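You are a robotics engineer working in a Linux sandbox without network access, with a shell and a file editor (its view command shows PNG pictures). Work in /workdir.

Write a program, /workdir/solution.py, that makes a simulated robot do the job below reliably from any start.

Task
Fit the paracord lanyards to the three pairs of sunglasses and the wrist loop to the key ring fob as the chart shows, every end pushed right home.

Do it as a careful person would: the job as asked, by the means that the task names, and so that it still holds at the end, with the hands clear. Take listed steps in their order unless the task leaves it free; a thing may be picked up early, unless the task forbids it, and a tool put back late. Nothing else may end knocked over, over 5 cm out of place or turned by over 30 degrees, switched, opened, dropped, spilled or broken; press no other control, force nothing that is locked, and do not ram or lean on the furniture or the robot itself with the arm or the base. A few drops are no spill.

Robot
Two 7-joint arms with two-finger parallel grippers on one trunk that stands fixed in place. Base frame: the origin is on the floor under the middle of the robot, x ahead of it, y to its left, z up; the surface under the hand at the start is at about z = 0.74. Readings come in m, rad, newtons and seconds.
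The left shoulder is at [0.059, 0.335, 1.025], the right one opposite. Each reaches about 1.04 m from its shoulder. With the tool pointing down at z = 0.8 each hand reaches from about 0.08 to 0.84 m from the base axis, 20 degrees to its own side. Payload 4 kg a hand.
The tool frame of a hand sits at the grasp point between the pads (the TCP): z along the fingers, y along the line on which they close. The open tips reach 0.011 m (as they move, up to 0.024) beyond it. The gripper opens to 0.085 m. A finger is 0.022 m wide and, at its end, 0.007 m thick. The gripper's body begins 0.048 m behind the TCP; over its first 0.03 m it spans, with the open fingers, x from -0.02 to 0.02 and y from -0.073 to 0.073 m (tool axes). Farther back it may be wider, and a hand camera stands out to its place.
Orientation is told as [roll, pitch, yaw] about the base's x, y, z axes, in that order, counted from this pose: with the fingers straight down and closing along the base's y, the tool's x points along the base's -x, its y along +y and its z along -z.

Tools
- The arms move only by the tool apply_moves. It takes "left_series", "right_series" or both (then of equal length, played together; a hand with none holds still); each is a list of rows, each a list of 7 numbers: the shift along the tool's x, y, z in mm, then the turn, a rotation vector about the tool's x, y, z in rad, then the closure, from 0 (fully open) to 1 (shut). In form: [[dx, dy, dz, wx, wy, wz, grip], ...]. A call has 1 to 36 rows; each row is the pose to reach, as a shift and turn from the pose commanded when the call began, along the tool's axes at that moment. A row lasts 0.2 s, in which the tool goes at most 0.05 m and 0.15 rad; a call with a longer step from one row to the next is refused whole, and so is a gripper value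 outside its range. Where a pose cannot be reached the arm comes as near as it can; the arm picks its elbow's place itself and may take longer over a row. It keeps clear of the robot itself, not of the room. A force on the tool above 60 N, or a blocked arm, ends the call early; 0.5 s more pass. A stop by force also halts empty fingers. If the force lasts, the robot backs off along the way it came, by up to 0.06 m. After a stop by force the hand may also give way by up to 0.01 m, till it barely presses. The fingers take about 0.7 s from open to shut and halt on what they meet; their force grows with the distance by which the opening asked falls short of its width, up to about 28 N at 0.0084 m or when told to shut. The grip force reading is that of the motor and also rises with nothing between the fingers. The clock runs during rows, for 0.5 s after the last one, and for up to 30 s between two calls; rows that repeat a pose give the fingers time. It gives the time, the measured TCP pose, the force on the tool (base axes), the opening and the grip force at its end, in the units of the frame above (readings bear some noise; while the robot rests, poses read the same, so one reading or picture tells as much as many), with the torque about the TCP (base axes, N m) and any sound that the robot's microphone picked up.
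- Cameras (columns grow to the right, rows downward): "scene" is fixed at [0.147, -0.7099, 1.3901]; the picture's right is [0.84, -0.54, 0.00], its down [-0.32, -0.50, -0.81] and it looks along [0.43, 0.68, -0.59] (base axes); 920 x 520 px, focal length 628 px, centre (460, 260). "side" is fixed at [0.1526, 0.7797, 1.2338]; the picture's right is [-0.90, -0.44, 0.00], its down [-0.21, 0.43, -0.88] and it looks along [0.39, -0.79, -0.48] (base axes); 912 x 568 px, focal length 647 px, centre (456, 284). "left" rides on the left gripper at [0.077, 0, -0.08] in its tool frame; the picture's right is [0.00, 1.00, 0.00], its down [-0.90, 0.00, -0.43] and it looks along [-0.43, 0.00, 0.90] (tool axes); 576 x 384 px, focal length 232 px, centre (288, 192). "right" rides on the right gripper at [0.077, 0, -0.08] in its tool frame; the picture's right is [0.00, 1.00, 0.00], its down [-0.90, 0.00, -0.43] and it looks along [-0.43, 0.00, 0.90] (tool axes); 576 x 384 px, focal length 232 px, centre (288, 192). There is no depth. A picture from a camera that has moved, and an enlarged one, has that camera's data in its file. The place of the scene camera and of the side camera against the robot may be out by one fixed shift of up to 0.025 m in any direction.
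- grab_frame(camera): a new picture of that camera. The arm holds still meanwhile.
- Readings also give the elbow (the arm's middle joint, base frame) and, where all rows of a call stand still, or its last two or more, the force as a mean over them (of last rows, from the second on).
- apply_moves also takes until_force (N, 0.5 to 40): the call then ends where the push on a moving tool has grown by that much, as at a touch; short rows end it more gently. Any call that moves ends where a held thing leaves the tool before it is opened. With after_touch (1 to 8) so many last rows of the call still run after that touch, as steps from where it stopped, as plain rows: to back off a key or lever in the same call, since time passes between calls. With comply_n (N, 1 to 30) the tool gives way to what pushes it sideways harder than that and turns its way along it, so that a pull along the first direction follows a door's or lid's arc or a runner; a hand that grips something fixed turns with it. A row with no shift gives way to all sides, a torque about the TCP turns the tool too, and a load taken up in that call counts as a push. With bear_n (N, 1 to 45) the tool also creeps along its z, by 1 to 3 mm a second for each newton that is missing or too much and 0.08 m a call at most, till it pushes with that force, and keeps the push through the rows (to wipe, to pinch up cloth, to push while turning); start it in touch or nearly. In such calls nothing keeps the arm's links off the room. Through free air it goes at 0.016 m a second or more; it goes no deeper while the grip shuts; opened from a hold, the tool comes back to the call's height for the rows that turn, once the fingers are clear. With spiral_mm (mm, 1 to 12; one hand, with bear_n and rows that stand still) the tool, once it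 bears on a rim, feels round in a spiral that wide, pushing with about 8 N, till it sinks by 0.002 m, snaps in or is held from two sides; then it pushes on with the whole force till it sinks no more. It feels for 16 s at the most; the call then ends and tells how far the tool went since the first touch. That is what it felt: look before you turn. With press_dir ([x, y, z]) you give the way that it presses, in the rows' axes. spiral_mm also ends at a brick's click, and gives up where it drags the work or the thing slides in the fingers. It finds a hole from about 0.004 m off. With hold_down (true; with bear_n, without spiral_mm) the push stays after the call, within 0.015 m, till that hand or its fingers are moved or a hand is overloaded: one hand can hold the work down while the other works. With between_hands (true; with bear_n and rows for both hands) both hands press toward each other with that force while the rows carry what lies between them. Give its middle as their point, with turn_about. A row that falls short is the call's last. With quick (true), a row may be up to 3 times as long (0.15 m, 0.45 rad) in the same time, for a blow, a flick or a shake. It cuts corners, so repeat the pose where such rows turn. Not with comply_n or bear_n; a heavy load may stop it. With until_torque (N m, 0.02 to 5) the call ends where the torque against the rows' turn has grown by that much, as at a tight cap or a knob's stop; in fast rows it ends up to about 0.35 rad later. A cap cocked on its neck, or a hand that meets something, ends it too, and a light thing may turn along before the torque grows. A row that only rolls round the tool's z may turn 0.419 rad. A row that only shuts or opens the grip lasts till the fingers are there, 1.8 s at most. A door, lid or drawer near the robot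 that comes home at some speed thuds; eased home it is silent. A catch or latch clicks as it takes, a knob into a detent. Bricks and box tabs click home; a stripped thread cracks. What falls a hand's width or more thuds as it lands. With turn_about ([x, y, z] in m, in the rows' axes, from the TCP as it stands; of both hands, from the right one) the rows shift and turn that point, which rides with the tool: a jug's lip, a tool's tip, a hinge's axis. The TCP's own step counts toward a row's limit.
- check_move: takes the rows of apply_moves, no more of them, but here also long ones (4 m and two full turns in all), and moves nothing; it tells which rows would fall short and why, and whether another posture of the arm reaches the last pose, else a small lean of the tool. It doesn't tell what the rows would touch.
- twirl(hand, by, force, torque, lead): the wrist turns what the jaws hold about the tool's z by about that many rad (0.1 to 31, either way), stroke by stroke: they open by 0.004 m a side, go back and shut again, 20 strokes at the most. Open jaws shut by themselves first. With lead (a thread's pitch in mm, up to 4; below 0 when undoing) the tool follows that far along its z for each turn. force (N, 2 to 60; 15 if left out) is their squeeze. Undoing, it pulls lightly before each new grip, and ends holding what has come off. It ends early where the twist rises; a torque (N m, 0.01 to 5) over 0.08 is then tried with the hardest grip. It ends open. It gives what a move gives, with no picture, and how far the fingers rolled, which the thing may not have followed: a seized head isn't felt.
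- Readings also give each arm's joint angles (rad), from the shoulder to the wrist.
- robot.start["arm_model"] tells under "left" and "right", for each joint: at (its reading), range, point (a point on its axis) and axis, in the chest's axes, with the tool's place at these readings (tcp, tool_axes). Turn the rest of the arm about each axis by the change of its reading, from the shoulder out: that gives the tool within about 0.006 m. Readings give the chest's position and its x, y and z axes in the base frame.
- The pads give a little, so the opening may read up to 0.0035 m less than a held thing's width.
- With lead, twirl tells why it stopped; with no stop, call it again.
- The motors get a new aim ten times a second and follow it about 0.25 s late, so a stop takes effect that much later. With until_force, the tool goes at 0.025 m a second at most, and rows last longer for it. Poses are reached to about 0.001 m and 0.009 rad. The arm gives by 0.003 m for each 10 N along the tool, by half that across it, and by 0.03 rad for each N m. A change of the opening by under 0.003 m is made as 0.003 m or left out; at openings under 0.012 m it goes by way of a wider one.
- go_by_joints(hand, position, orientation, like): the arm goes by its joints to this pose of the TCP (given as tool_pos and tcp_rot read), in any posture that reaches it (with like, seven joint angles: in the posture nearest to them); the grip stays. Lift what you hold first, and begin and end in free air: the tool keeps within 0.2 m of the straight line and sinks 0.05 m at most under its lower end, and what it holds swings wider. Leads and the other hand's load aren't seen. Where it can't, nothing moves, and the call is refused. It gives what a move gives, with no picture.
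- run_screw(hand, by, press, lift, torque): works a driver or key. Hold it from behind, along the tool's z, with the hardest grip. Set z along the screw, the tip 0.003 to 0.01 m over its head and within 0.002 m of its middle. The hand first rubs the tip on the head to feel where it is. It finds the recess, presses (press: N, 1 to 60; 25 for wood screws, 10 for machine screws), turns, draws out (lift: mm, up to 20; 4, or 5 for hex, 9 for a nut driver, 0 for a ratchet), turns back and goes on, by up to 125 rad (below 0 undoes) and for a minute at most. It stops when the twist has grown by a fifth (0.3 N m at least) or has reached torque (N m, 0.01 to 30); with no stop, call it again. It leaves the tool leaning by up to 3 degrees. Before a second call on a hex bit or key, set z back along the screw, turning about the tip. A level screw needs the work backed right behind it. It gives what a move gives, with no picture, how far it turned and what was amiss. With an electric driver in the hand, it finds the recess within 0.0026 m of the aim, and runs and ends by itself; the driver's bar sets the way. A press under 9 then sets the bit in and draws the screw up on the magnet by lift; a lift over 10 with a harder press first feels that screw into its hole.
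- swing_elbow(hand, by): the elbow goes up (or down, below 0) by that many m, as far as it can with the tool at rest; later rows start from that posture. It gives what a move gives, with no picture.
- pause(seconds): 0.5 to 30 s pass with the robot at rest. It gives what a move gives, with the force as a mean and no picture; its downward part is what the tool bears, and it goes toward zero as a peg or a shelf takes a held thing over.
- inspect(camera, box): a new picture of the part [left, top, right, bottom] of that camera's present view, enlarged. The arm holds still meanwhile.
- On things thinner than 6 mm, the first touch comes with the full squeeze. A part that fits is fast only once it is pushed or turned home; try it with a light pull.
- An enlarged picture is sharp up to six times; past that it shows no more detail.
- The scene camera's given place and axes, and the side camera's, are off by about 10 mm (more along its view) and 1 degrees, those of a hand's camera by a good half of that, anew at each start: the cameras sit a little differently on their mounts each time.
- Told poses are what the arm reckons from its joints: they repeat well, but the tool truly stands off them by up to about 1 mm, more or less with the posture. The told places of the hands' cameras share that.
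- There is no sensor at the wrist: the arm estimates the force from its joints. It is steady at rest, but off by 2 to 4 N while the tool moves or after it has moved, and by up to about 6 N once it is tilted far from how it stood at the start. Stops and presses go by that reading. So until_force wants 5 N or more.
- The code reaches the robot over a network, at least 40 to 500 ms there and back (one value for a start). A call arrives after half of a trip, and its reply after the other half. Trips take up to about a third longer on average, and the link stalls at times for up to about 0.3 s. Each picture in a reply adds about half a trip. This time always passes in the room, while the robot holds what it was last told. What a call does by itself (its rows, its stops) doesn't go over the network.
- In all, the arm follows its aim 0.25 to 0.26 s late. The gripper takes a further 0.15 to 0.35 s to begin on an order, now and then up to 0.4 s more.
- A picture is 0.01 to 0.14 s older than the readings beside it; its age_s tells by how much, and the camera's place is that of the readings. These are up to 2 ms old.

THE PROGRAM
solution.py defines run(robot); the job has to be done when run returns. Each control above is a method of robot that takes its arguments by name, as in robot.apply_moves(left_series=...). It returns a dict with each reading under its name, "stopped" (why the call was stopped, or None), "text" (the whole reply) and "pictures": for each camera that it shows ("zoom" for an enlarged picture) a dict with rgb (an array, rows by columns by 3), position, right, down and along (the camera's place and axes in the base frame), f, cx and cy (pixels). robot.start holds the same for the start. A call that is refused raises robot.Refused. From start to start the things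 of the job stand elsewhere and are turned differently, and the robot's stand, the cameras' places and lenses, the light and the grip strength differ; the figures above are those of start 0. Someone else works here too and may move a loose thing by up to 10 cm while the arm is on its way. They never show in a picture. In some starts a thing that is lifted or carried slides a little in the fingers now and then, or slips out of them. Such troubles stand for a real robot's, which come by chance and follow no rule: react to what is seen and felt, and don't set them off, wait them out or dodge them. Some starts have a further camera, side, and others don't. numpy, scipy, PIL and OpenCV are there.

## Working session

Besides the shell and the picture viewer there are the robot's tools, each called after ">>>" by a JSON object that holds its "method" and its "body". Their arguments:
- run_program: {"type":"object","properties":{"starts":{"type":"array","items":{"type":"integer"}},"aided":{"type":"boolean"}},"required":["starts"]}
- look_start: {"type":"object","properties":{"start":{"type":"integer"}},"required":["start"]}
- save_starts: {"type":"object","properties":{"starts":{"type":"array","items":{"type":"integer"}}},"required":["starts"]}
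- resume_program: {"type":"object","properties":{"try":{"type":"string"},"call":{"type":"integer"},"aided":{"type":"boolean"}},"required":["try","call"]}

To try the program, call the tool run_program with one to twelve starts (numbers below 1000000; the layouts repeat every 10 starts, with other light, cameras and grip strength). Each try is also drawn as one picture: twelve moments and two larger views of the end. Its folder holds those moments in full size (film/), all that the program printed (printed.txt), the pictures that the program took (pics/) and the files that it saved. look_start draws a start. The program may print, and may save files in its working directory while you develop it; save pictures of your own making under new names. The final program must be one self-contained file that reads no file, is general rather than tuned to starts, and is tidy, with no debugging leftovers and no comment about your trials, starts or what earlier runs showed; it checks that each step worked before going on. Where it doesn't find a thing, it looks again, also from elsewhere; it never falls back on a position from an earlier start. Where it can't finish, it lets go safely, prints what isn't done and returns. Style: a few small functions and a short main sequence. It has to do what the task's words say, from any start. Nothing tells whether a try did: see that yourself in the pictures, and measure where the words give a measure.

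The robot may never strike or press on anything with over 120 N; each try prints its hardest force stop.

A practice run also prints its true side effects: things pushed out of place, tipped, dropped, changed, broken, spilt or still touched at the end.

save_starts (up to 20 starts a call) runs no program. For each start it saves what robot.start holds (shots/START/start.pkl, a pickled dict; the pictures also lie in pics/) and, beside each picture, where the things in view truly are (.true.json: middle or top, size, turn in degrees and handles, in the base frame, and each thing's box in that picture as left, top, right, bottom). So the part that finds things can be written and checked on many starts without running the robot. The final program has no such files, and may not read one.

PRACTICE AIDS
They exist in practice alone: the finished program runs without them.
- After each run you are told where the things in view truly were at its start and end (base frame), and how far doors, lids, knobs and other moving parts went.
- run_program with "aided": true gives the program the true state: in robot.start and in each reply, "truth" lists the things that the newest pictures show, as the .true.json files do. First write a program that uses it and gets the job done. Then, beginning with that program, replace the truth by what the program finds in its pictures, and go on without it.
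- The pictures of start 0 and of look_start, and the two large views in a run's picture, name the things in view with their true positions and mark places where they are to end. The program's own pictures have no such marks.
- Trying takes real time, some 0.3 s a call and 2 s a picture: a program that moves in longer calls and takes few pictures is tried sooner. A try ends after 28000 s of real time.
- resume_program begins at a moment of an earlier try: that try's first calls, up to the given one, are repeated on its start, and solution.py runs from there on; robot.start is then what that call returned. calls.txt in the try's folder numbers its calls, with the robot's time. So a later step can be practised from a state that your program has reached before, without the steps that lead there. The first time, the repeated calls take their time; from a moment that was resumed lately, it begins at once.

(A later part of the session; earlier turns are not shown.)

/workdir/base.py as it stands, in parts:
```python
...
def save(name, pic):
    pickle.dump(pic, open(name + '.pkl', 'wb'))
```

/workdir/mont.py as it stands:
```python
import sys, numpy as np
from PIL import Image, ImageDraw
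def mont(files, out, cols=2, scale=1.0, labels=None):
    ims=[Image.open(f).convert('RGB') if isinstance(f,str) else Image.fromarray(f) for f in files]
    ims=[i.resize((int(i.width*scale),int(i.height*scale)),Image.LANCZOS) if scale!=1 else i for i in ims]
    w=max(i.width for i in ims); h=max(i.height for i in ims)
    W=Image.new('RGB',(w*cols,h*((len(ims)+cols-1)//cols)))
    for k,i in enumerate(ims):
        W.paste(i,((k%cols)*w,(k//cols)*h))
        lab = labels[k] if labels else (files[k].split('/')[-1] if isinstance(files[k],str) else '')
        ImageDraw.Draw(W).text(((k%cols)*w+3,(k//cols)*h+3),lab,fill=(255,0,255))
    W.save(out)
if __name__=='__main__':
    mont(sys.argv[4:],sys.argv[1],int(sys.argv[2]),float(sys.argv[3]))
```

View /workdir/v/a.png

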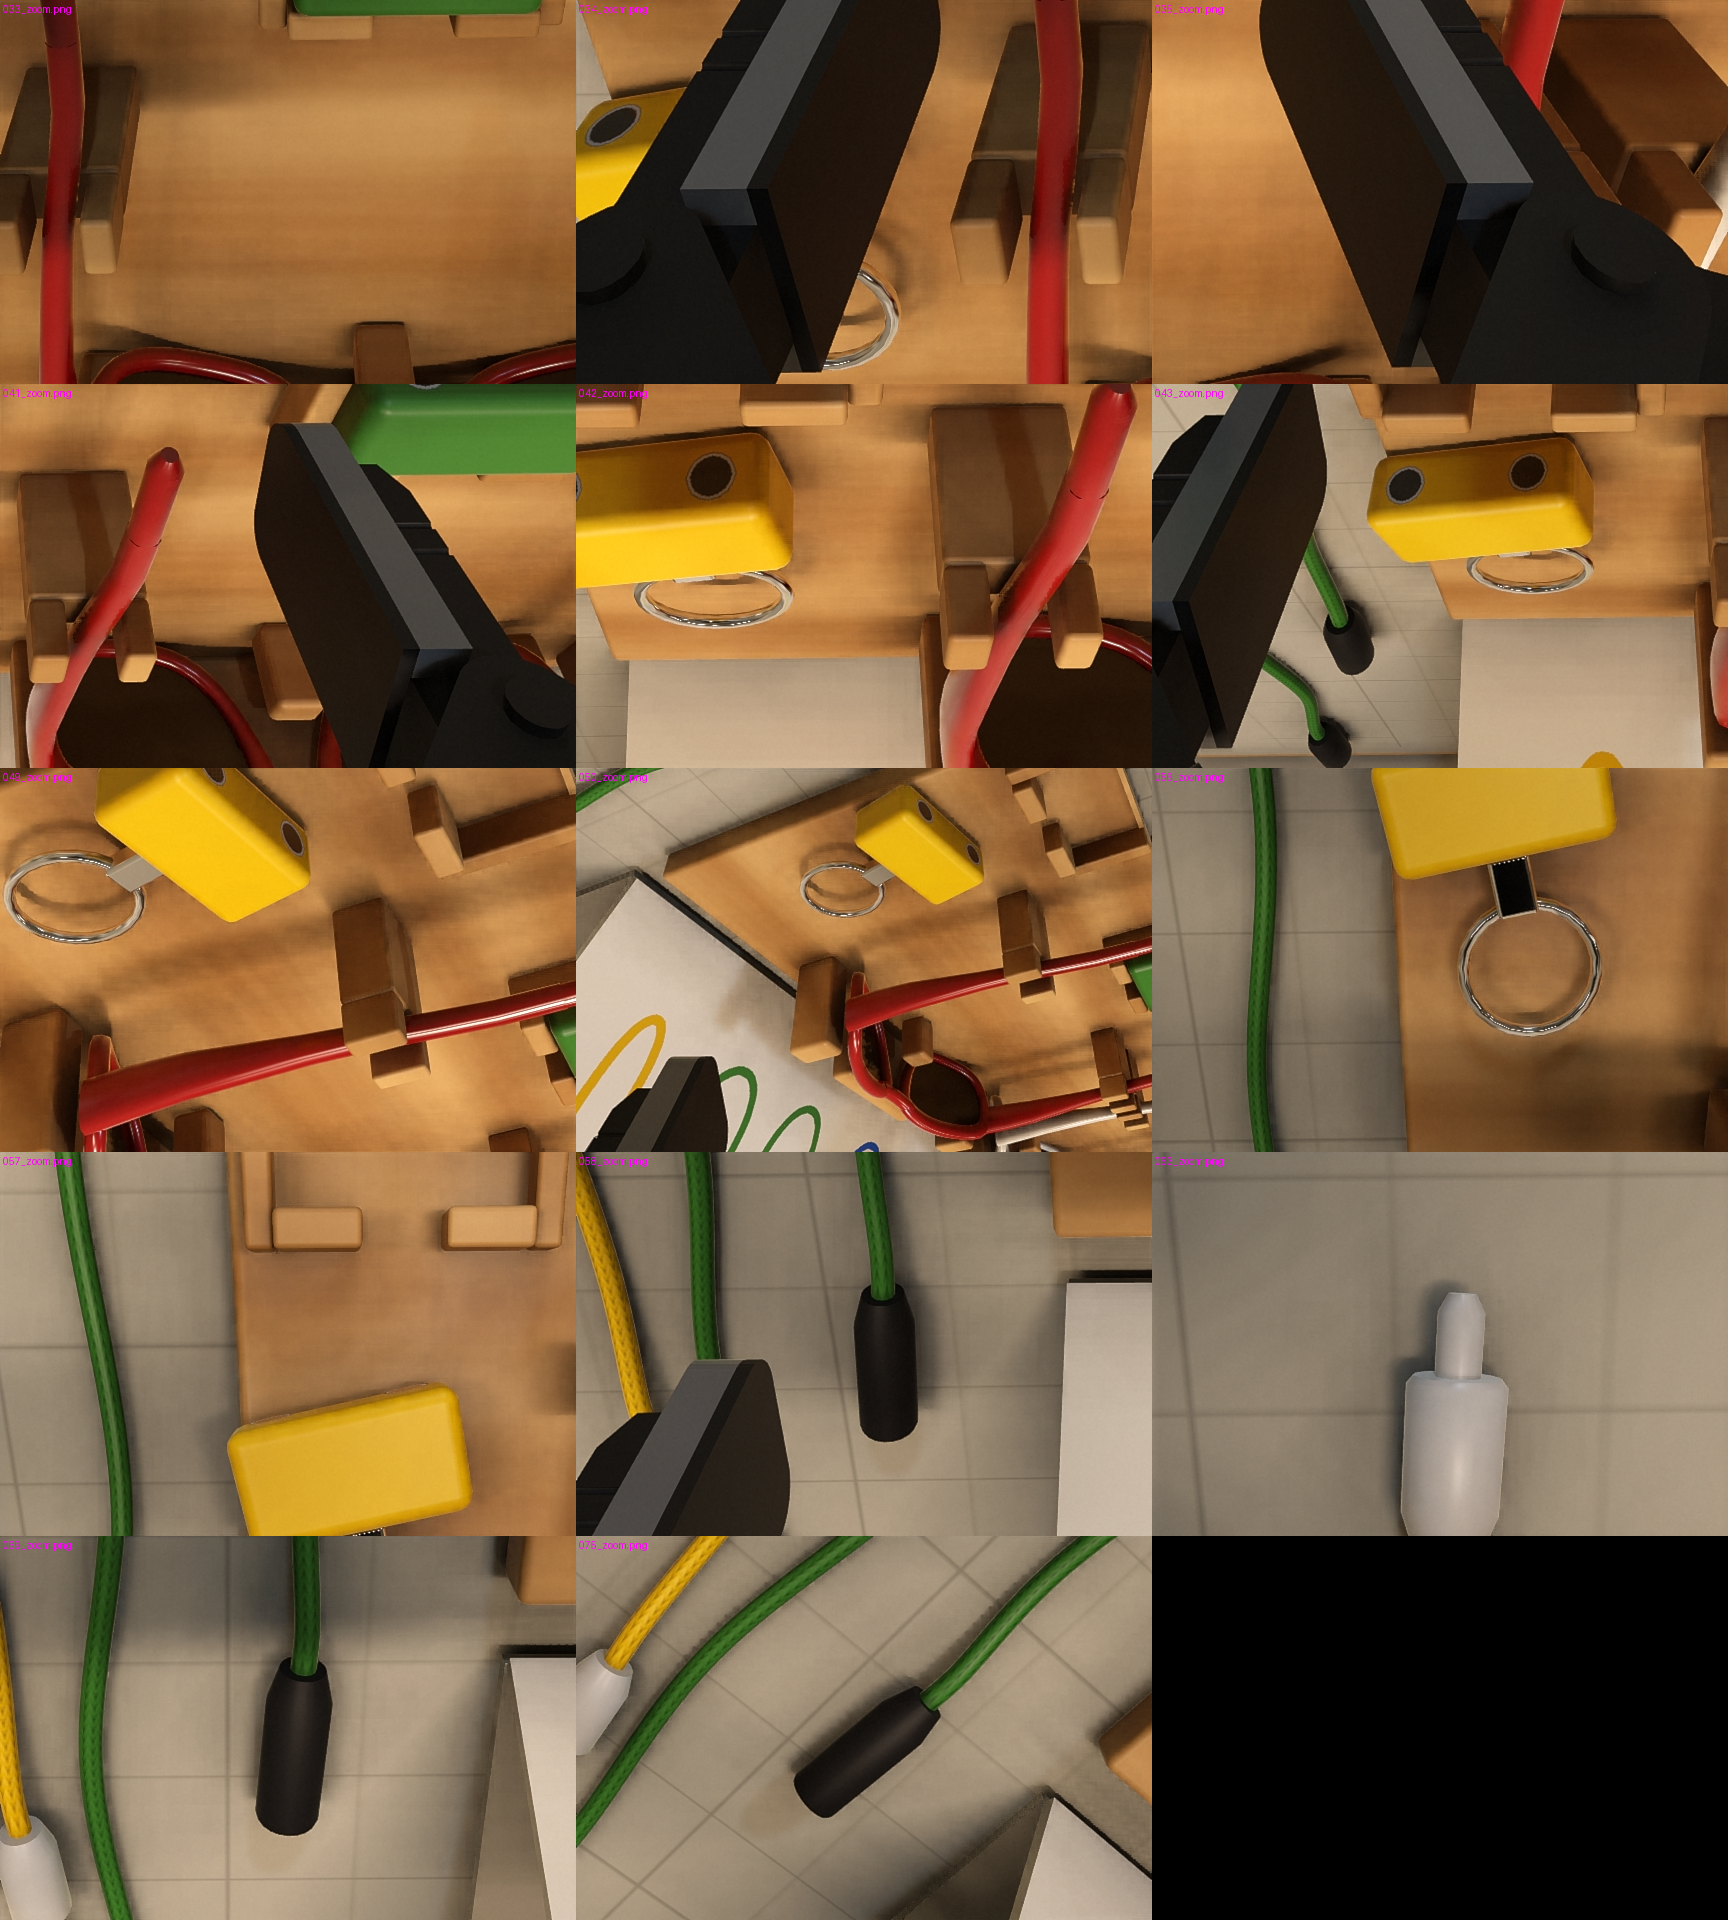

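```bash
cd /workdir; cat > ba.py <<'EOF'
import pickle, numpy as np, cv2, sys, time
from scipy.spatial.transform import Rotation as Rot
from scipy.optimize import least_squares
np.set_printoptions(precision=4, suppress=True, linewidth=150)
log = pickle.load(open('runs/003_start3/log.pkl','rb'))
for r,p,z in log: print(r['right_tool_pos'], r['right_tcp_rot'], r['right_joint angles'], r['stopped'])
pics=[p for r,p,z in log]
sift=cv2.SIFT_create(contrastThreshold=0.02)
feats=[]
for p in pics:
    g=cv2.cvtColor(p['rgb'],cv2.COLOR_RGB2GRAY)
    k,d=sift.detectAndCompute(g,None)
    feats.append((np.array([q.pt for q in k]),d))
def cam(p,x):
    R=np.column_stack([p['right'],p['down'],p['along']])
    return p['position']+R@x[:3], R@Rot.from_rotvec(x[3:6]).as_matrix()
def rays(p,uv,x):
    c,R=cam(p,x)
    n=(uv+x[8:10]-[p['cx'],p['cy']])/(p['f']*(1+x[6]))
    n=n*(1+x[7]*(n**2).sum(1,keepdims=True))
    d=np.column_stack([n,np.ones(len(n))])@R.T
    return c,d/np.linalg.norm(d,axis=1,keepdims=True)
def pair(i,j,a,b,x):
    c1,d1=rays(pics[i],a,x); c2,d2=rays(pics[j],b,x)
    n=np.cross(d1,d2); nn=np.linalg.norm(n,axis=1)
    gap=(n@(c2-c1))/nn
    t1=np.einsum('ij,ij->i',np.cross(c2-c1,d2),n)/nn**2
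    t2=np.einsum('ij,ij->i',np.cross(c2-c1,d1),n)/nn**2
    return gap/np.hypot(t1,t2)*232, c1+t1[:,None]*d1
M=[]
bf=cv2.BFMatcher()
for i in range(len(pics)):
    for j in range(i):
        m=[q[0] for q in bf.knnMatch(feats[i][1],feats[j][1],k=2) if q[0].distance<0.7*q[1].distance]
        if len(m)<8: continue
        a=feats[i][0][[q.queryIdx for q in m]]; b=feats[j][0][[q.trainIdx for q in m]]
        e,P=pair(i,j,a,b,np.zeros(10))
        ok=(abs(e)<12)&(P[:,2]>0.70)&(P[:,2]<0.95)&(np.linalg.norm(a-b,axis=1)>3)
        if ok.sum()>5: M.append((i,j,a[ok],b[ok]))
print(len(M),sum(len(m[2]) for m in M))
for free in ([0,1,2,3,4,5],[0,1,2,3,4,5,6],[0,1,2,3,4,5,6,7],list(range(10))):
    def full(y):
        x=np.zeros(10); x[free]=y; return x
    f=lambda y: np.concatenate([pair(*m,full(y))[0] for m in M])
    s=least_squares(f,np.zeros(len(free)),loss='soft_l1',f_scale=1.0,x_scale=0.01)
    s=least_squares(f,s.x,loss='cauchy',f_scale=0.3,x_scale=0.01)
    print(full(s.x), np.median(abs(s.fun)), s.cost)
    P=np.vstack([pair(*m,full(s.x))[1] for m in M])
    h,e=np.histogram(P[:,2],np.arange(0.73,0.80,0.002)); print(h)
    np.save(f'v/cal{len(free)}.npy',full(s.x))
EOF
python3 ba.py
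```

```text
[0.5001, -0.1005, 0.8995] [0.002, 0.0, 0.002] [0.089, 0.677, -0.651, 1.539, 0.445, 1.077, 2.297] None
[0.4491, -0.1496, 0.8808] [0.002, 0.0, 0.002] [-0.024, 0.579, -0.672, 1.801, 0.442, 0.916, 2.3] None
[0.551, -0.0509, 0.9191] [-0.003, 0.003, -0.007] [0.206, 0.798, -0.632, 1.222, 0.461, 1.265, 2.306] None
[0.5505, -0.0993, 0.9005] [0.0, 0.0, 0.803] [0.016, 0.827, -0.829, 1.351, 0.614, 1.225, 3.058] None
[0.5503, -0.1001, 0.8888] [-0.005, -0.005, 1.227] [-0.091, 1.459, -1.932, 1.374, 1.532, 1.939, 3.06] None
[0.5499, -0.0999, 0.9] [-0.007, -0.003, -0.798] [-0.131, 1.175, -1.51, 1.342, 1.171, 1.613, 1.14] None
[0.5497, -0.0999, 0.8799] [0.002, 0.0, -1.569] [-0.136, 1.136, -1.395, 1.377, 1.112, 1.496, 0.387] None
[0.4997, -0.1, 0.88] [0.002, -0.402, -0.004] [-0.175, 1.077, -1.506, 1.936, 1.525, 1.412, 1.365] None
[0.5005, -0.0994, 0.8801] [0.4, 0.004, 0.0] [-0.454, 1.354, -1.731, 1.73, 1.22, 1.306, 1.841] None
[0.5004, -0.1003, 0.8803] [-0.4, -0.002, -0.002] [0.148, 1.126, -1.253, 1.316, 1.143, 1.796, 1.796] None
[0.5493, -0.1001, 0.879] [0.0, 0.3, 0.0] [-0.037, 1.26, -1.4, 0.998, 0.972, 1.775, 2.173] None
[0.4796, -0.1093, 0.7993] [0.003, 0.01, 0.0] [-0.192, 1.215, -1.365, 1.702, 1.223, 1.33, 1.712] None
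[0.469, -0.1703, 0.7901] [0.002, -0.349, -0.002] [-0.293, 1.098, -1.283, 2.171, 1.677, 1.175, 1.237] None
[0.5137, -0.2417, 0.8699] [0.028, -0.461, 1.116] [-0.656, 1.773, -2.224, 1.93, 1.56, 1.789, 3.056] None
[0.6004, -0.2002, 0.8499] [0.004, -0.002, -0.003] [-0.321, 1.382, -1.672, 1.351, 1.407, 1.705, 2.086] None
[0.4293, -0.2365, 0.8001] [-0.001, 0.003, -0.005] [-0.525, 1.428, -1.684, 2.026, 1.389, 1.611, 1.627] None
[0.62, -0.2703, 0.8309] [-0.003, -0.002, -0.002] [-0.44, 1.391, -1.62, 1.337, 1.41, 1.662, 2.232] None
[0.6412, -0.284, 0.8693] [-0.004, -0.004, 0.745] [-0.387, 1.491, -1.918, 1.215, 1.621, 1.92, 3.054] None
71 1336
[-0.0018 -0.0041 -0.0113  0.0009  0.006   0.0063  0.      0.      0.      0.    ] 0.28751407416273633 92.73144765912728
[ 4  3  8 11 17 33 24 24 40 37 36 34 40 30 36 51 70 50 28 30 35 19 17 17 37 70 42 55 53 39 44 19  8  5  5]
[-0.0017 -0.0042 -0.0118  0.0006  0.0058  0.0063  0.0026  0.      0.      0.    ] 0.2901100821542054 92.6275373717596
[ 3  4  9 10 17 34 22 26 41 35 37 35 37 32 35 55 68 48 30 28 36 17 18 19 35 75 36 53 56 37 47 18  8  5  5]
[-0.0018 -0.0042 -0.0124  0.0004  0.0061  0.0059  0.0037 -0.0029  0.      0.    ] 0.2944436881470455 92.07951391729686
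[ 3  7  6 11 20 32 19 30 39 35 38 37 32 35 33 55 66 49 33 23 40 13 21 18 38 73 38 50 57 43 43 14  9  7  4]
[-0.002  -0.0041 -0.0125 -0.0002  0.0054  0.0061  0.0039 -0.0026  0.3861 -0.2361] 0.2868117673152848 91.91187315313759
[ 4  3  8 14 17 34 19 29 44 33 37 34 36 34 31 55 65 52 28 27 37 14 22 18 39 70 39 49 60 42 44 13 11  5  4]
```

```bash
cd /workdir; cat > geo.py <<'EOF'
import pickle, numpy as np, cv2
from scipy.spatial.transform import Rotation as Rot
np.set_printoptions(precision=4, suppress=True, linewidth=150)
def cam(p,x):
    R=np.column_stack([p['right'],p['down'],p['along']])
    return p['position']+R@x[:3], R@Rot.from_rotvec(x[3:6]).as_matrix()
def ray(p,uv,x):
    c,R=cam(p,x); d=R@np.array([(uv[0]+.5-p['cx'])/p['f'],(uv[1]+.5-p['cy'])/p['f'],1]); return c,d/np.linalg.norm(d)
def tri(obs,x):
    A=np.zeros((3,3));b=np.zeros(3);rs=[ray(p,uv,x) for p,uv in obs]
    for c,d in rs:
        M=np.eye(3)-np.outer(d,d);A+=M;b+=M@c
    P=np.linalg.solve(A,b)
    return P,np.array([np.linalg.norm(np.cross(P-c,d)) for c,d in rs])
def onz(p,uv,z,x):
    c,d=ray(p,uv,x); return c+d*(z-c[2])/d[2]
def proj(p,P,x):
    c,R=cam(p,x); q=(np.asarray(P)-c)@R
    return np.stack([q[...,0]/q[...,2]*p['f']+p['cx']-.5,q[...,1]/q[...,2]*p['f']+p['cy']-.5],-1)
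ld=lambda f: pickle.load(open(f,'rb'))
EOF
python3 -c "
from geo import *
x=np.load('v/cal6.npy')
D='runs/002_start3/'
a=ld(D+'topz-0.11.pkl');b=ld(D+'frz-0.11.pkl');c=ld(D+'fr-0.11.pkl')
print(tri([(a,(319,214)),(b,(323,329))],x))
print(tri([(a,(380,213)),(b,(392,328))],x))
print(tri([(a,(202,210)),(c,(242,248))],x))
print(tri([(a,(514,209)),(c,(412,248))],x))
a=ld(D+'topz0.02.pkl');b=ld(D+'frz0.02.pkl');c=ld(D+'fr0.02.pkl')
print(tri([(a,(1517-1152,597-384)),(b,(1525-1152,1477-1152))],x))
print(tri([(a,(1578-1152,597-384)),(b,(1594-1152,1476-1152))],x))
print(tri([(a,(1406-1152,594-384)),(c,(1421-1152,1015-768))],x))
log=ld('runs/003_start3/log.pkl')
z=log[15][2][0]
for uv in [(1463-1152,1293-1152),(1458-1152,1376-1152),(1406-1152,1390-1152),(1508-1152,1393-1152),(1436-1152,1350-1152),(1484-1152,1352-1152)]: print(onz(z,uv,0.746,x))
z=log[14][2][2]
print('sleeve')
for uv in [(883-576,1292-1152),(888-576,1436-1152),(854-576,1330-1152),(917-576,1330-1152)]: print(onz(z,uv,0.746,x))
"
```

```text
(array([ 0.4775, -0.0972,  0.7603]), array([0.0001, 0.0001]))
(array([ 0.4771, -0.0724,  0.7603]), array([0.0003, 0.0003]))
(array([ 0.469 , -0.1401,  0.7803]), array([0.0005, 0.0005]))
(array([ 0.4685, -0.0297,  0.7812]), array([0.0001, 0.0001]))
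(array([0.478 , 0.0512, 0.76  ]), array([0.0001, 0.0001]))
(array([0.478 , 0.0761, 0.76  ]), array([0.0003, 0.0003]))
(array([0.4699, 0.0078, 0.7798]), array([0., 0.]))
[ 0.3521 -0.2355  0.746 ]
[ 0.3611 -0.2361  0.746 ]
[ 0.3626 -0.2422  0.746 ]
[ 0.3631 -0.2302  0.746 ]
[ 0.3582 -0.2386  0.746 ]
[ 0.3585 -0.2331  0.746 ]
sleeve
[ 0.649  -0.2553  0.746 ]
[ 0.6856 -0.2582  0.746 ]
[ 0.6581 -0.2621  0.746 ]
[ 0.6583 -0.2494  0.746 ]
```

```bash
cd /workdir; cat > base.py <<'EOF'
import numpy as np, cv2, pickle, time
from scipy.spatial.transform import Rotation as Rot
np.set_printoptions(precision=4, suppress=True, linewidth=150)
R0 = np.diag([-1.0, 1.0, -1.0])
def ori(roll=0., pitch=0., yaw=0.):
    return Rot.from_euler('xyz', [roll, pitch, yaw]).as_matrix() @ R0
LOG = []
class Arm:
    def __init__(s, robot, side):
        s.robot, s.side = robot, side
        s.sg = 1 if side == 'left' else -1
        s.yaw = 0.
        s.read(robot.start)
        s.grip = 0.0 if s.w > 0.08 else 1.0
    def read(s, r):
        s.r = r
        e = r[s.side + '_tcp_rot']
        s.p = np.array(r[s.side + '_tool_pos']); s.R = ori(*e)
        s.yaw += (e[2] - s.yaw + np.pi) % (2 * np.pi) - np.pi
        s.e = np.array([e[0], e[1], s.yaw])
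        s.F = np.array(r[s.side + '_force']); s.w = r[s.side + '_width']
    def go(s, p=None, yaw=None, pitch=0., roll=0., w=None, step=0.04, turn=0.13, hold=0, **kw):
        p = s.p if p is None else np.asarray(p, float)
        e = np.array([roll, pitch, s.yaw if yaw is None else yaw])
        if w is not None: s.grip = 1 - w / 0.085
        n = int(max(1, np.ceil(np.linalg.norm(p - s.p) / step), np.ceil(np.linalg.norm(e - s.e) / turn)))
        if n > 20 and np.linalg.norm(e - s.e) > 2.5:
            s.go((p + s.p) / 2, (e[2] + s.yaw) / 2, step=step, turn=turn)
            return s.go(p, e[2], pitch, roll, step=step, turn=turn, hold=hold, **kw)
        rows = [[*(s.R.T @ (p - s.p) * 1000 * k / n), *Rot.from_matrix(s.R.T @ ori(*(s.e + (e - s.e) * k / n))).as_rotvec(), s.grip] for k in range(1, n + 1)]
        rows += [rows[-1]] * hold
        r = s.robot.apply_moves(**{s.side + '_series': [[float(v) for v in q] for q in rows]}, **kw)
        s.yaw = e[2]
        s.read(r)
        return r
    def say(s, tag):
        extra = [l for l in s.r['text'].split('\n') if not l.startswith(('left', 'right', 'chest', 't:'))]
        print(tag, s.p, s.e, 'F', s.F, 'w', s.w, s.r[s.side + '_grasp_force'], s.r['stopped'], extra)
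    def shot(s, box=None):
        pic = s.robot.grab_frame(camera=s.side)['pictures'][s.side] if box is None else s.robot.inspect(camera=s.side, box=box)['pictures']['zoom']
        LOG.append(pic)
        return pic
def zoom(robot, cam, pic, P, z):
    d = np.array(P) - pic['position']
    u = pic['cx'] + pic['f'] * d @ pic['right'] / (d @ pic['along']); v = pic['cy'] + pic['f'] * d @ pic['down'] / (d @ pic['along'])
    H, W = pic['rgb'].shape[:2]
    w, h = W / z, H / z
    l = int(np.clip(u - w / 2, 0, W - w)); t = int(np.clip(v - h / 2, 0, H - h))
    LOG.append(robot.inspect(camera=cam, box=[l, t, int(l + w), int(t + h)])['pictures']['zoom'])
    return LOG[-1]
def save(name, pic):
    pickle.dump(pic, open(name + '.pkl', 'wb'))
EOF
cat base.py > solution.py; cat >> solution.py <<'EOF'
def run(robot):
    L, A = Arm(robot, 'left'), Arm(robot, 'right')
    side = robot.start['pictures']['side']
    L.go([0.40, 0.45, 1.05])
    yaw = np.radians(-184)
    A.go([0.373, -0.2375, 0.86], yaw, w=0.03); A.say('above')
    A.go([0.373, -0.2375, 0.78], yaw, hold=2); A.say('low')
    A.shot()
    A.go([0.373, -0.2375, 0.755], yaw, step=0.002, until_force=6); A.say('touch')
    A.go([0.373, -0.2375, A.p[2] + 0.002], yaw, hold=1); A.say('up')
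    A.go(w=0.0); A.say('shut')
    zoom(robot, 'side', side, A.p, 5)
    A.go(A.p + [0, 0, 0.04]); A.say('lift')
    A.shot(); A.shot([216, 200, 360, 296])
    A.go([0.38, -0.15, 0.81], yaw / 2)
    A.go([0.42, -0.0972, 0.785], 0.0, hold=2); A.say('pre')
    A.shot(); A.shot([216, 200, 360, 296])
    zoom(robot, 'side', side, A.p, 2)
    A.go([0.450, -0.0972, 0.779], 0.0, hold=2); A.go([0.450, -0.0972, 0.779], 0.0, hold=2); A.say('pre2')
    A.shot([216, 200, 360, 296])
    zoom(robot, 'side', side, A.p + [0.02, 0, -0.02], 6)
    for k in range(12):
        A.go([A.p[0] + 0.002, -0.0972, 0.779], 0.0, hold=2); A.say('push')
        if abs(A.F[0]) > 25: break
    A.shot([216, 200, 360, 296])
    zoom(robot, 'side', side, A.p + [0.02, 0, -0.02], 6)
    save('log', LOG)
EOF
```

```text
(no output)
```

>>> {"method": "run_program", "body": {"starts": [3]}}

```text
start 3: the program ran to its end; ended at 41 s after 35 calls; force stops 0; side effects: green cord l a is still touched; picture: runs/004_start3/film.png
truly, at the start (base frame, m): orange lanyard cord middle [0.601, 0.336, 0.743]; orange cord sleeve middle [0.749, 0.344, 0.746], turned -95.0 degrees; orange cord plug middle [0.452, 0.329, 0.746], turned -86.0 degrees; orange lanyard cord middle [0.502, 0.382, 0.743]; orange cord plug middle [0.353, 0.385, 0.746], turned -91.0 degrees; orange cord sleeve middle [0.652, 0.379, 0.746], turned -90.0 degrees; blue lanyard cord middle [0.536, 0.358, 0.744]; blue cord sleeve middle [0.658, 0.403, 0.749], turned 4.0 degrees; blue cord plug middle [0.389, 0.349, 0.746], turned -78.0 degrees; blue lanyard cord middle [0.538, 0.292, 0.743]; blue cord plug middle [0.389, 0.292, 0.746], turned -90.0 degrees; blue cord sleeve middle [0.688, 0.29, 0.746], turned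 -90.0 degrees; green lanyard cord middle [0.515, -0.248, 0.743]; green cord sleeve middle [0.665, -0.257, 0.746], turned -94.0 degrees; green cord plug middle [0.366, -0.237, 0.746], turned -94.0 degrees; green lanyard cord middle [0.641, -0.291, 0.743]
truly, at the end (base frame, m): orange lanyard cord middle [0.601, 0.336, 0.743]; orange cord sleeve middle [0.749, 0.344, 0.746], turned -95.0 degrees; orange cord plug middle [0.452, 0.329, 0.746], turned -86.0 degrees; orange lanyard cord middle [0.502, 0.382, 0.743]; orange cord plug middle [0.353, 0.385, 0.746], turned -91.0 degrees; orange cord sleeve middle [0.652, 0.379, 0.746], turned -90.0 degrees; blue lanyard cord middle [0.536, 0.358, 0.744]; blue cord sleeve middle [0.658, 0.403, 0.749], turned 4.0 degrees; blue cord plug middle [0.389, 0.349, 0.746], turned -78.0 degrees; blue lanyard cord middle [0.538, 0.292, 0.743]; blue cord plug middle [0.389, 0.292, 0.746], turned -90.0 degrees; blue cord sleeve middle [0.688, 0.29, 0.746], turned -90.0 degrees; green lanyard cord middle [0.48, -0.188, 0.747]; green cord sleeve middle [0.597, -0.248, 0.746], turned -102.0 degrees; green cord plug middle [0.471, -0.097, 0.76], turned 90.0 degrees; green lanyard cord middle [0.641, -0.291, 0.743]
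above [ 0.3729 -0.2373  0.8604] [-0.003  -0.002  -3.2172] F [-1.2 -1.  -1.3] w 0.0303 0.1 None []
low [ 0.3735 -0.2374  0.7798] [ 0.003   0.002  -3.2042] F [-0.1 -0.7 -0.8] w 0.0303 0.0 None []
touch [ 0.3733 -0.2373  0.7634] [ 0.003   0.     -3.2132] F [ 0.8 -0.1  0.1] w 0.0303 0.0 stopped in row 10 (right hand): the force on the tool changed by as much as was asked; the commanded pose now lies on the row's line, as far along as the tool got ["stopped in row 10 (right hand): the force on the tool changed by as much as was asked; the commanded pose now lies on the row's line, as far along as the tool got"]
up [ 0.3733 -0.2374  0.7654] [ 0.003   0.002  -3.2132] F [ 0.7 -0.5 -0.9] w 0.0303 0.0 None []
shut [ 0.3729 -0.2375  0.7656] [-0.007   0.     -3.2132] F [ 0.3  0.  -1.5] w 0.0118 23.3 None []
lift [ 0.3726 -0.2378  0.8057] [ 0.002  -0.003  -3.2132] F [ 0.7 -0.5 -1.2] w 0.0118 23.8 None []
pre [ 0.4196 -0.0976  0.7851] [ 0.     0.002 -0.002] F [-0.1  0.  -0.6] w 0.0118 23.7 None []
pre2 [ 0.4501 -0.0963  0.7797] [ 0.     0.    -0.002] F [-1.1 -0.2 -2.2] w 0.0118 24.5 None []
push [ 0.452  -0.0973  0.7785] [ 0.     0.002 -0.002] F [-0.6 -1.5 -0.3] w 0.0118 23.4 None []
push [ 0.454  -0.0976  0.7783] [ 0.     0.    -0.002] F [-0.6 -0.4  0.2] w 0.0118 23.4 None []
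push [ 0.4556 -0.0971  0.7796] [ 0.     0.    -0.002] F [-0.1 -0.8 -1.4] w 0.0118 23.9 None []
push [ 0.4571 -0.0974  0.7794] [0.002 0.002 0.007] F [-3.   0.5 -1.4] w 0.0118 23.4 None []
push [ 0.458  -0.0969  0.7794] [-0.003 -0.003 -0.002] F [-4.5  0.   0.5] w 0.0118 23.6 None []
push [ 0.4585 -0.0972  0.7795] [0.003 0.002 0.004] F [-7.5  0.1  0.9] w 0.0118 23.9 None []
push [ 0.4603 -0.0968  0.7793] [-0.001 -0.002 -0.004] F [-9.4 -1.8  3.2] w 0.0118 23.5 None []
push [ 0.4611 -0.0969  0.7794] [-0.003  0.005  0.   ] F [-10.6  -0.4   4. ] w 0.0118 23.3 None []
push [ 0.4641 -0.097   0.7791] [0. 0. 0.] F [-9.   0.   4.3] w 0.0118 23.8 None ['heard: snap']
push [ 0.4642 -0.097   0.7791] [0.    0.002 0.   ] F [-11.2  -0.3   4.9] w 0.0118 24.0 None []
push [ 0.4643 -0.097   0.7791] [-0.002  0.007  0.   ] F [-14.7  -0.3   6.1] w 0.0118 23.6 None []
push [ 0.4642 -0.0971  0.7791] [0.002 0.004 0.003] F [-19.4  -0.2   6.5] w 0.0118 24.3 None []
```

```bash
cd /workdir; python3 -c "
from geo import *
from mont import mont
L=ld('runs/004_start3/log.pkl')
mont([p['rgb'] for p in L],'v/a.png',3,0.9,[str(i) for i in range(len(L))])
"
```

```text
(no output)
```

View /workdir/v/a.png

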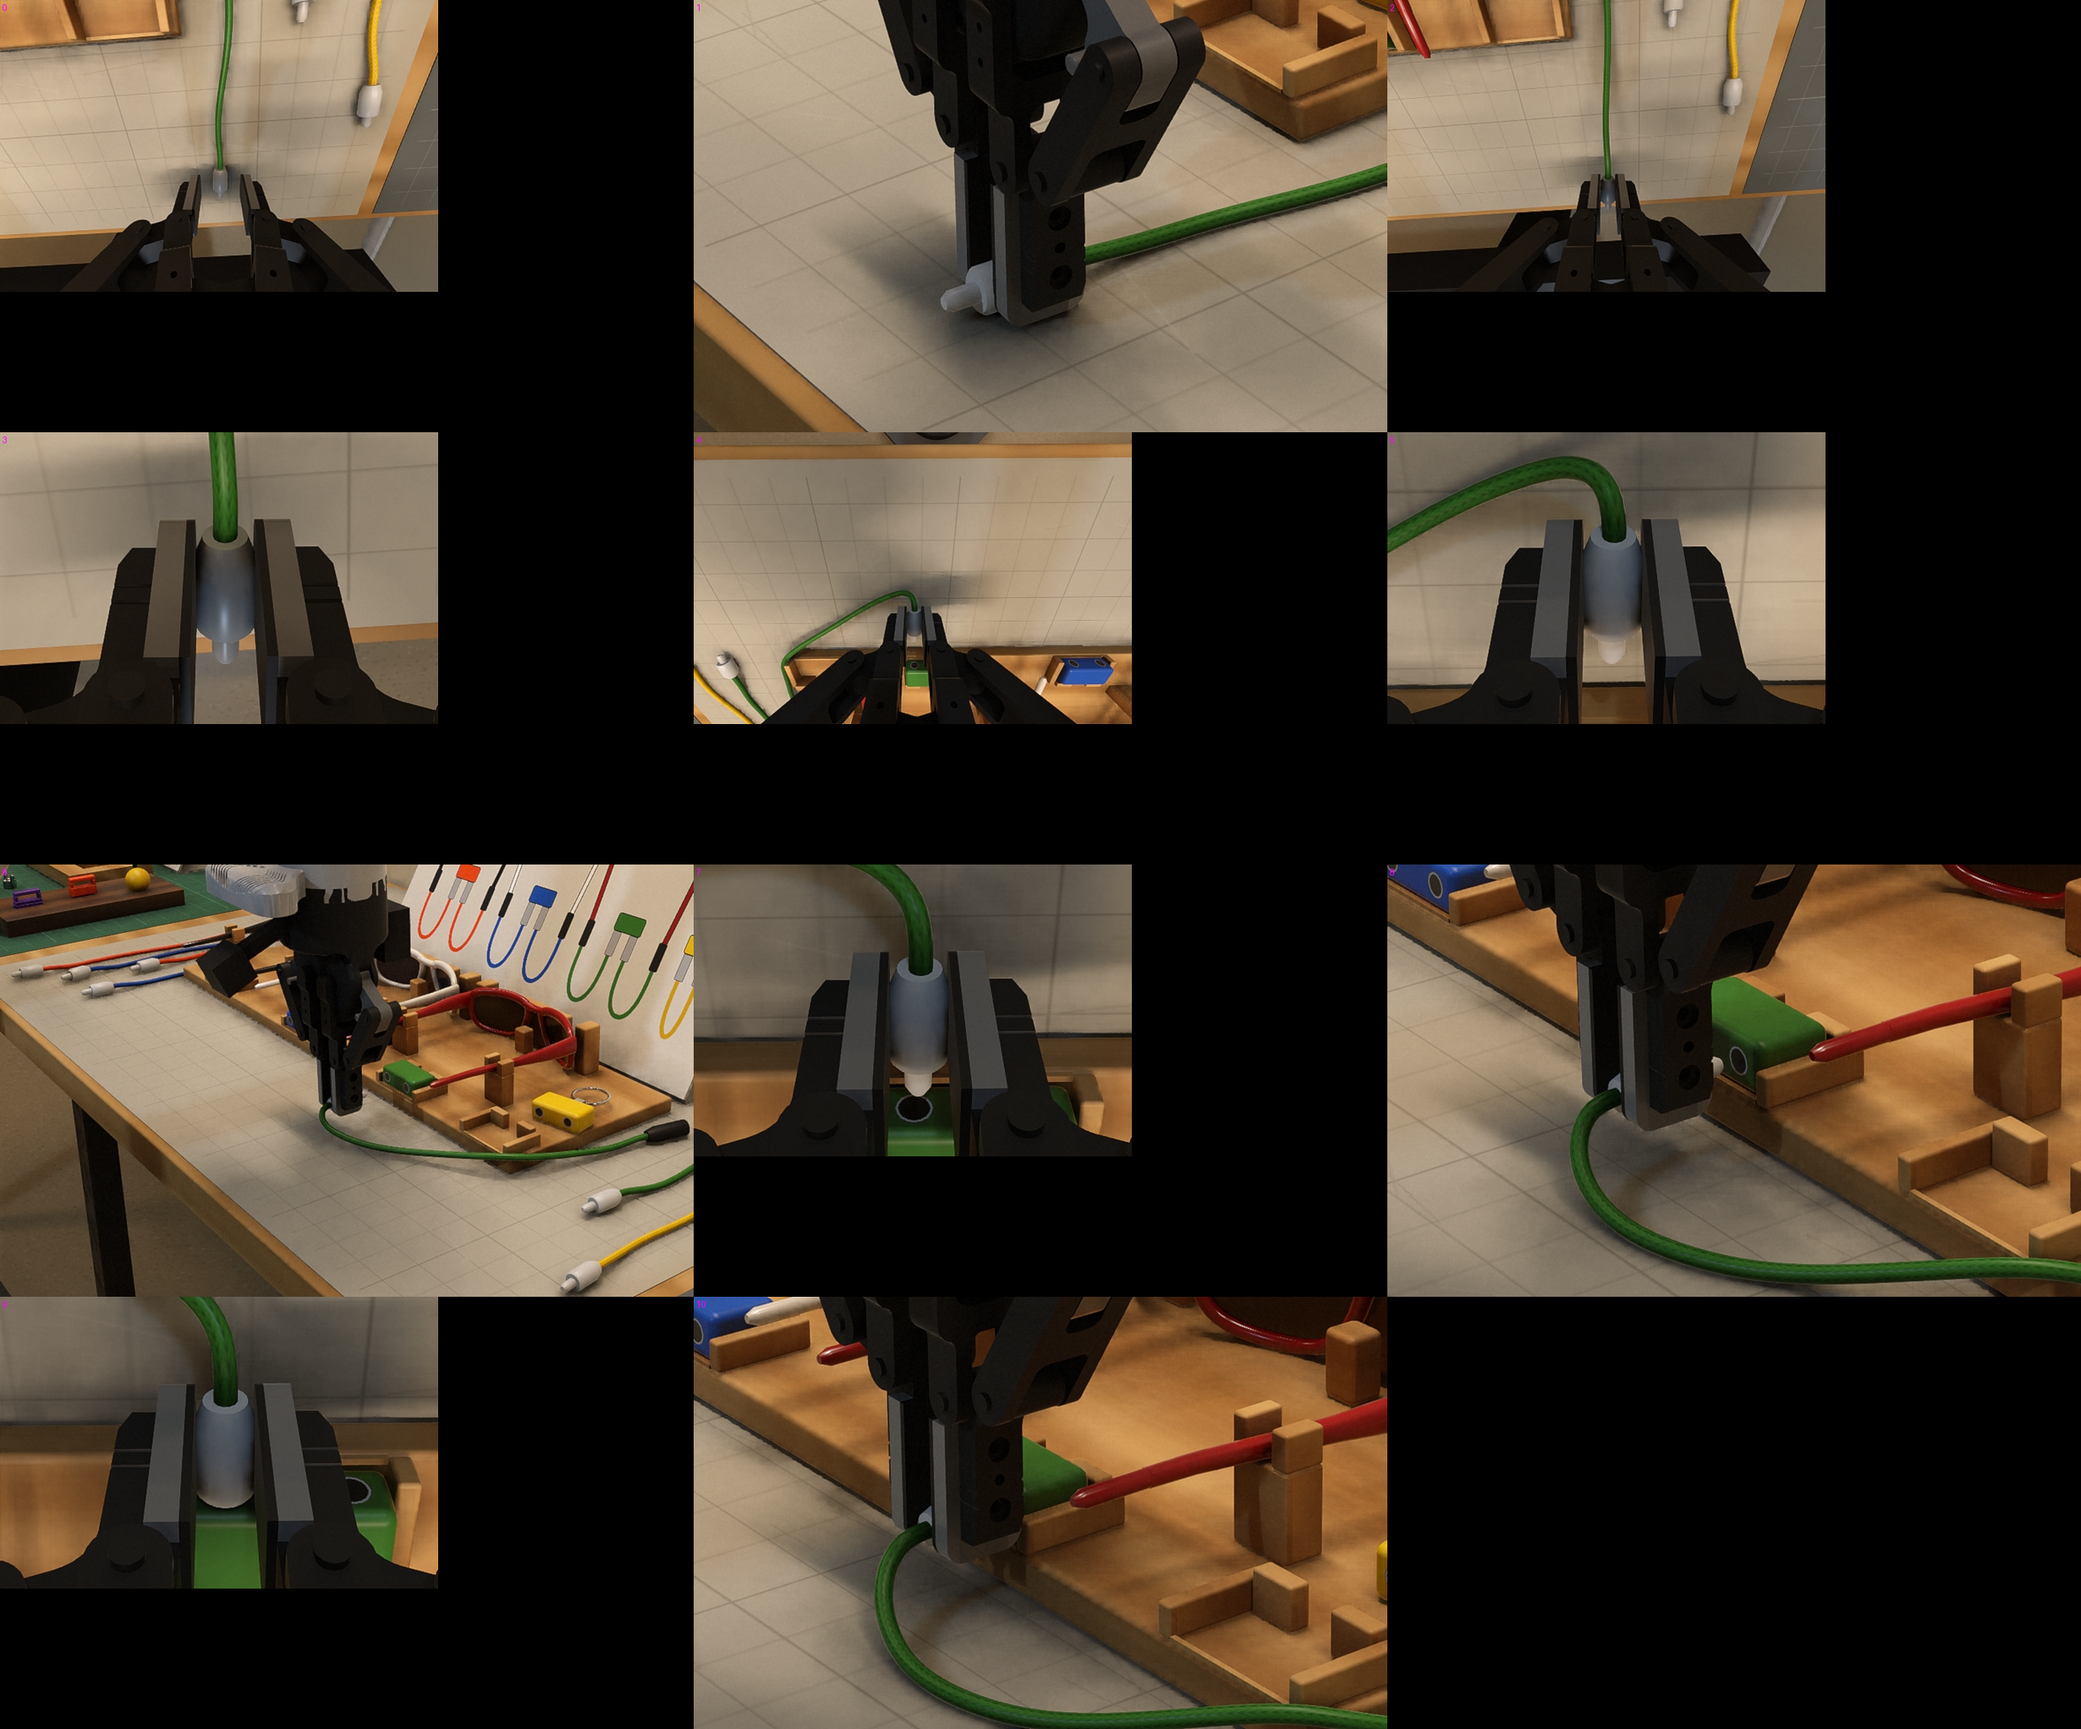

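```bash
cd /workdir; tail -5 runs/004_start3/calls.txt; cat base.py > solution.py; cat >> solution.py <<'EOF'
def run(robot):
    L, A = Arm(robot, 'left'), Arm(robot, 'right')
    A.go(A.p + [-0.004, 0, 0], hold=2); A.say('ease')
    A.go(w=0.018); A.say('open')
    A.go(A.p + [-0.003, 0, 0.06]); A.say('up')
    for p, yaw, pitch in [([0.49, -0.03, 0.83], 0, 0), ([0.44, -0.045, 0.81], 0, -0.3), ([0.475, -0.04, 0.835], -1.57, -0.6), ([0.475, -0.15, 0.835], -1.57, -0.6), ([0.49, -0.14, 0.83], 0, 0)]:
        A.go([p[0], p[1], 0.86], yaw, pitch, w=0.085)
        A.go(p, yaw, pitch, hold=2)
        pic = A.shot()
        x = np.array([-0.0018, -0.0041, -0.0113])
        pic = dict(pic, position=pic['position'] + x[0] * pic['right'] + x[1] * pic['down'] + x[2] * pic['along'])
        zoom(robot, 'right', pic, [0.478, -0.03 if p[1] > -0.1 else -0.14, 0.781], 5)
    A.go([0.5, -0.2, 0.9], 0)
    save('log', LOG)
EOF
```

```text
31 38.0 s apply_moves
32 39.2 s apply_moves
33 40.4 s apply_moves
34 40.5 s inspect
35 40.7 s inspect
```

>>> {"method": "resume_program", "body": {"try": "004_start3", "call": 35}}

```text
start 3: the program ran to its end; ended at 65 s after 24 calls; force stops 0; side effects: none; picture: runs/005_start3/film.png
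truly, at the start (base frame, m): orange lanyard cord middle [0.601, 0.336, 0.743]; orange cord sleeve middle [0.749, 0.344, 0.746], turned -95.0 degrees; orange cord plug middle [0.452, 0.329, 0.746], turned -86.0 degrees; orange lanyard cord middle [0.502, 0.382, 0.743]; orange cord plug middle [0.353, 0.385, 0.746], turned -91.0 degrees; orange cord sleeve middle [0.652, 0.379, 0.746], turned -90.0 degrees; blue lanyard cord middle [0.536, 0.358, 0.744]; blue cord sleeve middle [0.658, 0.403, 0.749], turned 4.0 degrees; blue cord plug middle [0.389, 0.349, 0.746], turned -78.0 degrees; blue lanyard cord middle [0.538, 0.292, 0.743]; blue cord plug middle [0.389, 0.292, 0.746], turned -90.0 degrees; blue cord sleeve middle [0.688, 0.29, 0.746], turned -90.0 degrees; green lanyard cord middle [0.515, -0.248, 0.743]; green cord sleeve middle [0.665, -0.257, 0.746], turned -94.0 degrees; green cord plug middle [0.366, -0.237, 0.746], turned -94.0 degrees; green lanyard cord middle [0.641, -0.291, 0.743]
truly, at the end (base frame, m): orange lanyard cord middle [0.601, 0.336, 0.743]; orange cord sleeve middle [0.749, 0.344, 0.746], turned -95.0 degrees; orange cord plug middle [0.452, 0.329, 0.746], turned -86.0 degrees; orange lanyard cord middle [0.502, 0.382, 0.743]; orange cord plug middle [0.353, 0.385, 0.746], turned -91.0 degrees; orange cord sleeve middle [0.652, 0.379, 0.746], turned -90.0 degrees; blue lanyard cord middle [0.536, 0.358, 0.744]; blue cord sleeve middle [0.658, 0.403, 0.749], turned 4.0 degrees; blue cord plug middle [0.389, 0.349, 0.746], turned -78.0 degrees; blue lanyard cord middle [0.538, 0.292, 0.743]; blue cord plug middle [0.389, 0.292, 0.746], turned -90.0 degrees; blue cord sleeve middle [0.688, 0.29, 0.746], turned -90.0 degrees;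 green lanyard cord middle [0.48, -0.188, 0.747]; green cord sleeve middle [0.597, -0.248, 0.746], turned -102.0 degrees; green cord plug middle [0.471, -0.097, 0.76], turned 90.0 degrees; green lanyard cord middle [0.641, -0.291, 0.743]
ease [ 0.4642 -0.0972  0.779 ] [ 0.004 -0.002  0.002] F [-14.1   1.7   4.4] w 0.0118 24.0 None []
open [ 0.464  -0.0972  0.778 ] [ 0.002 -0.009  0.003] F [-10.7   2.1   1.9] w 0.0181 0.0 None []
up [ 0.4666 -0.0989  0.8375] [ 0.    -0.007  0.   ] F [ 0.4 -0.7 -1.9] w 0.0181 0.0 None []
```

```bash
cd /workdir; python3 -c "
from geo import *
from mont import mont
L=ld('runs/005_start3/log.pkl')
mont([p['rgb'] for p in L[1::2]]+[L[4]['rgb']],'v/a.png',3,1,[str(i) for i in range(len(L))])
"
```

```text
(no output)
```

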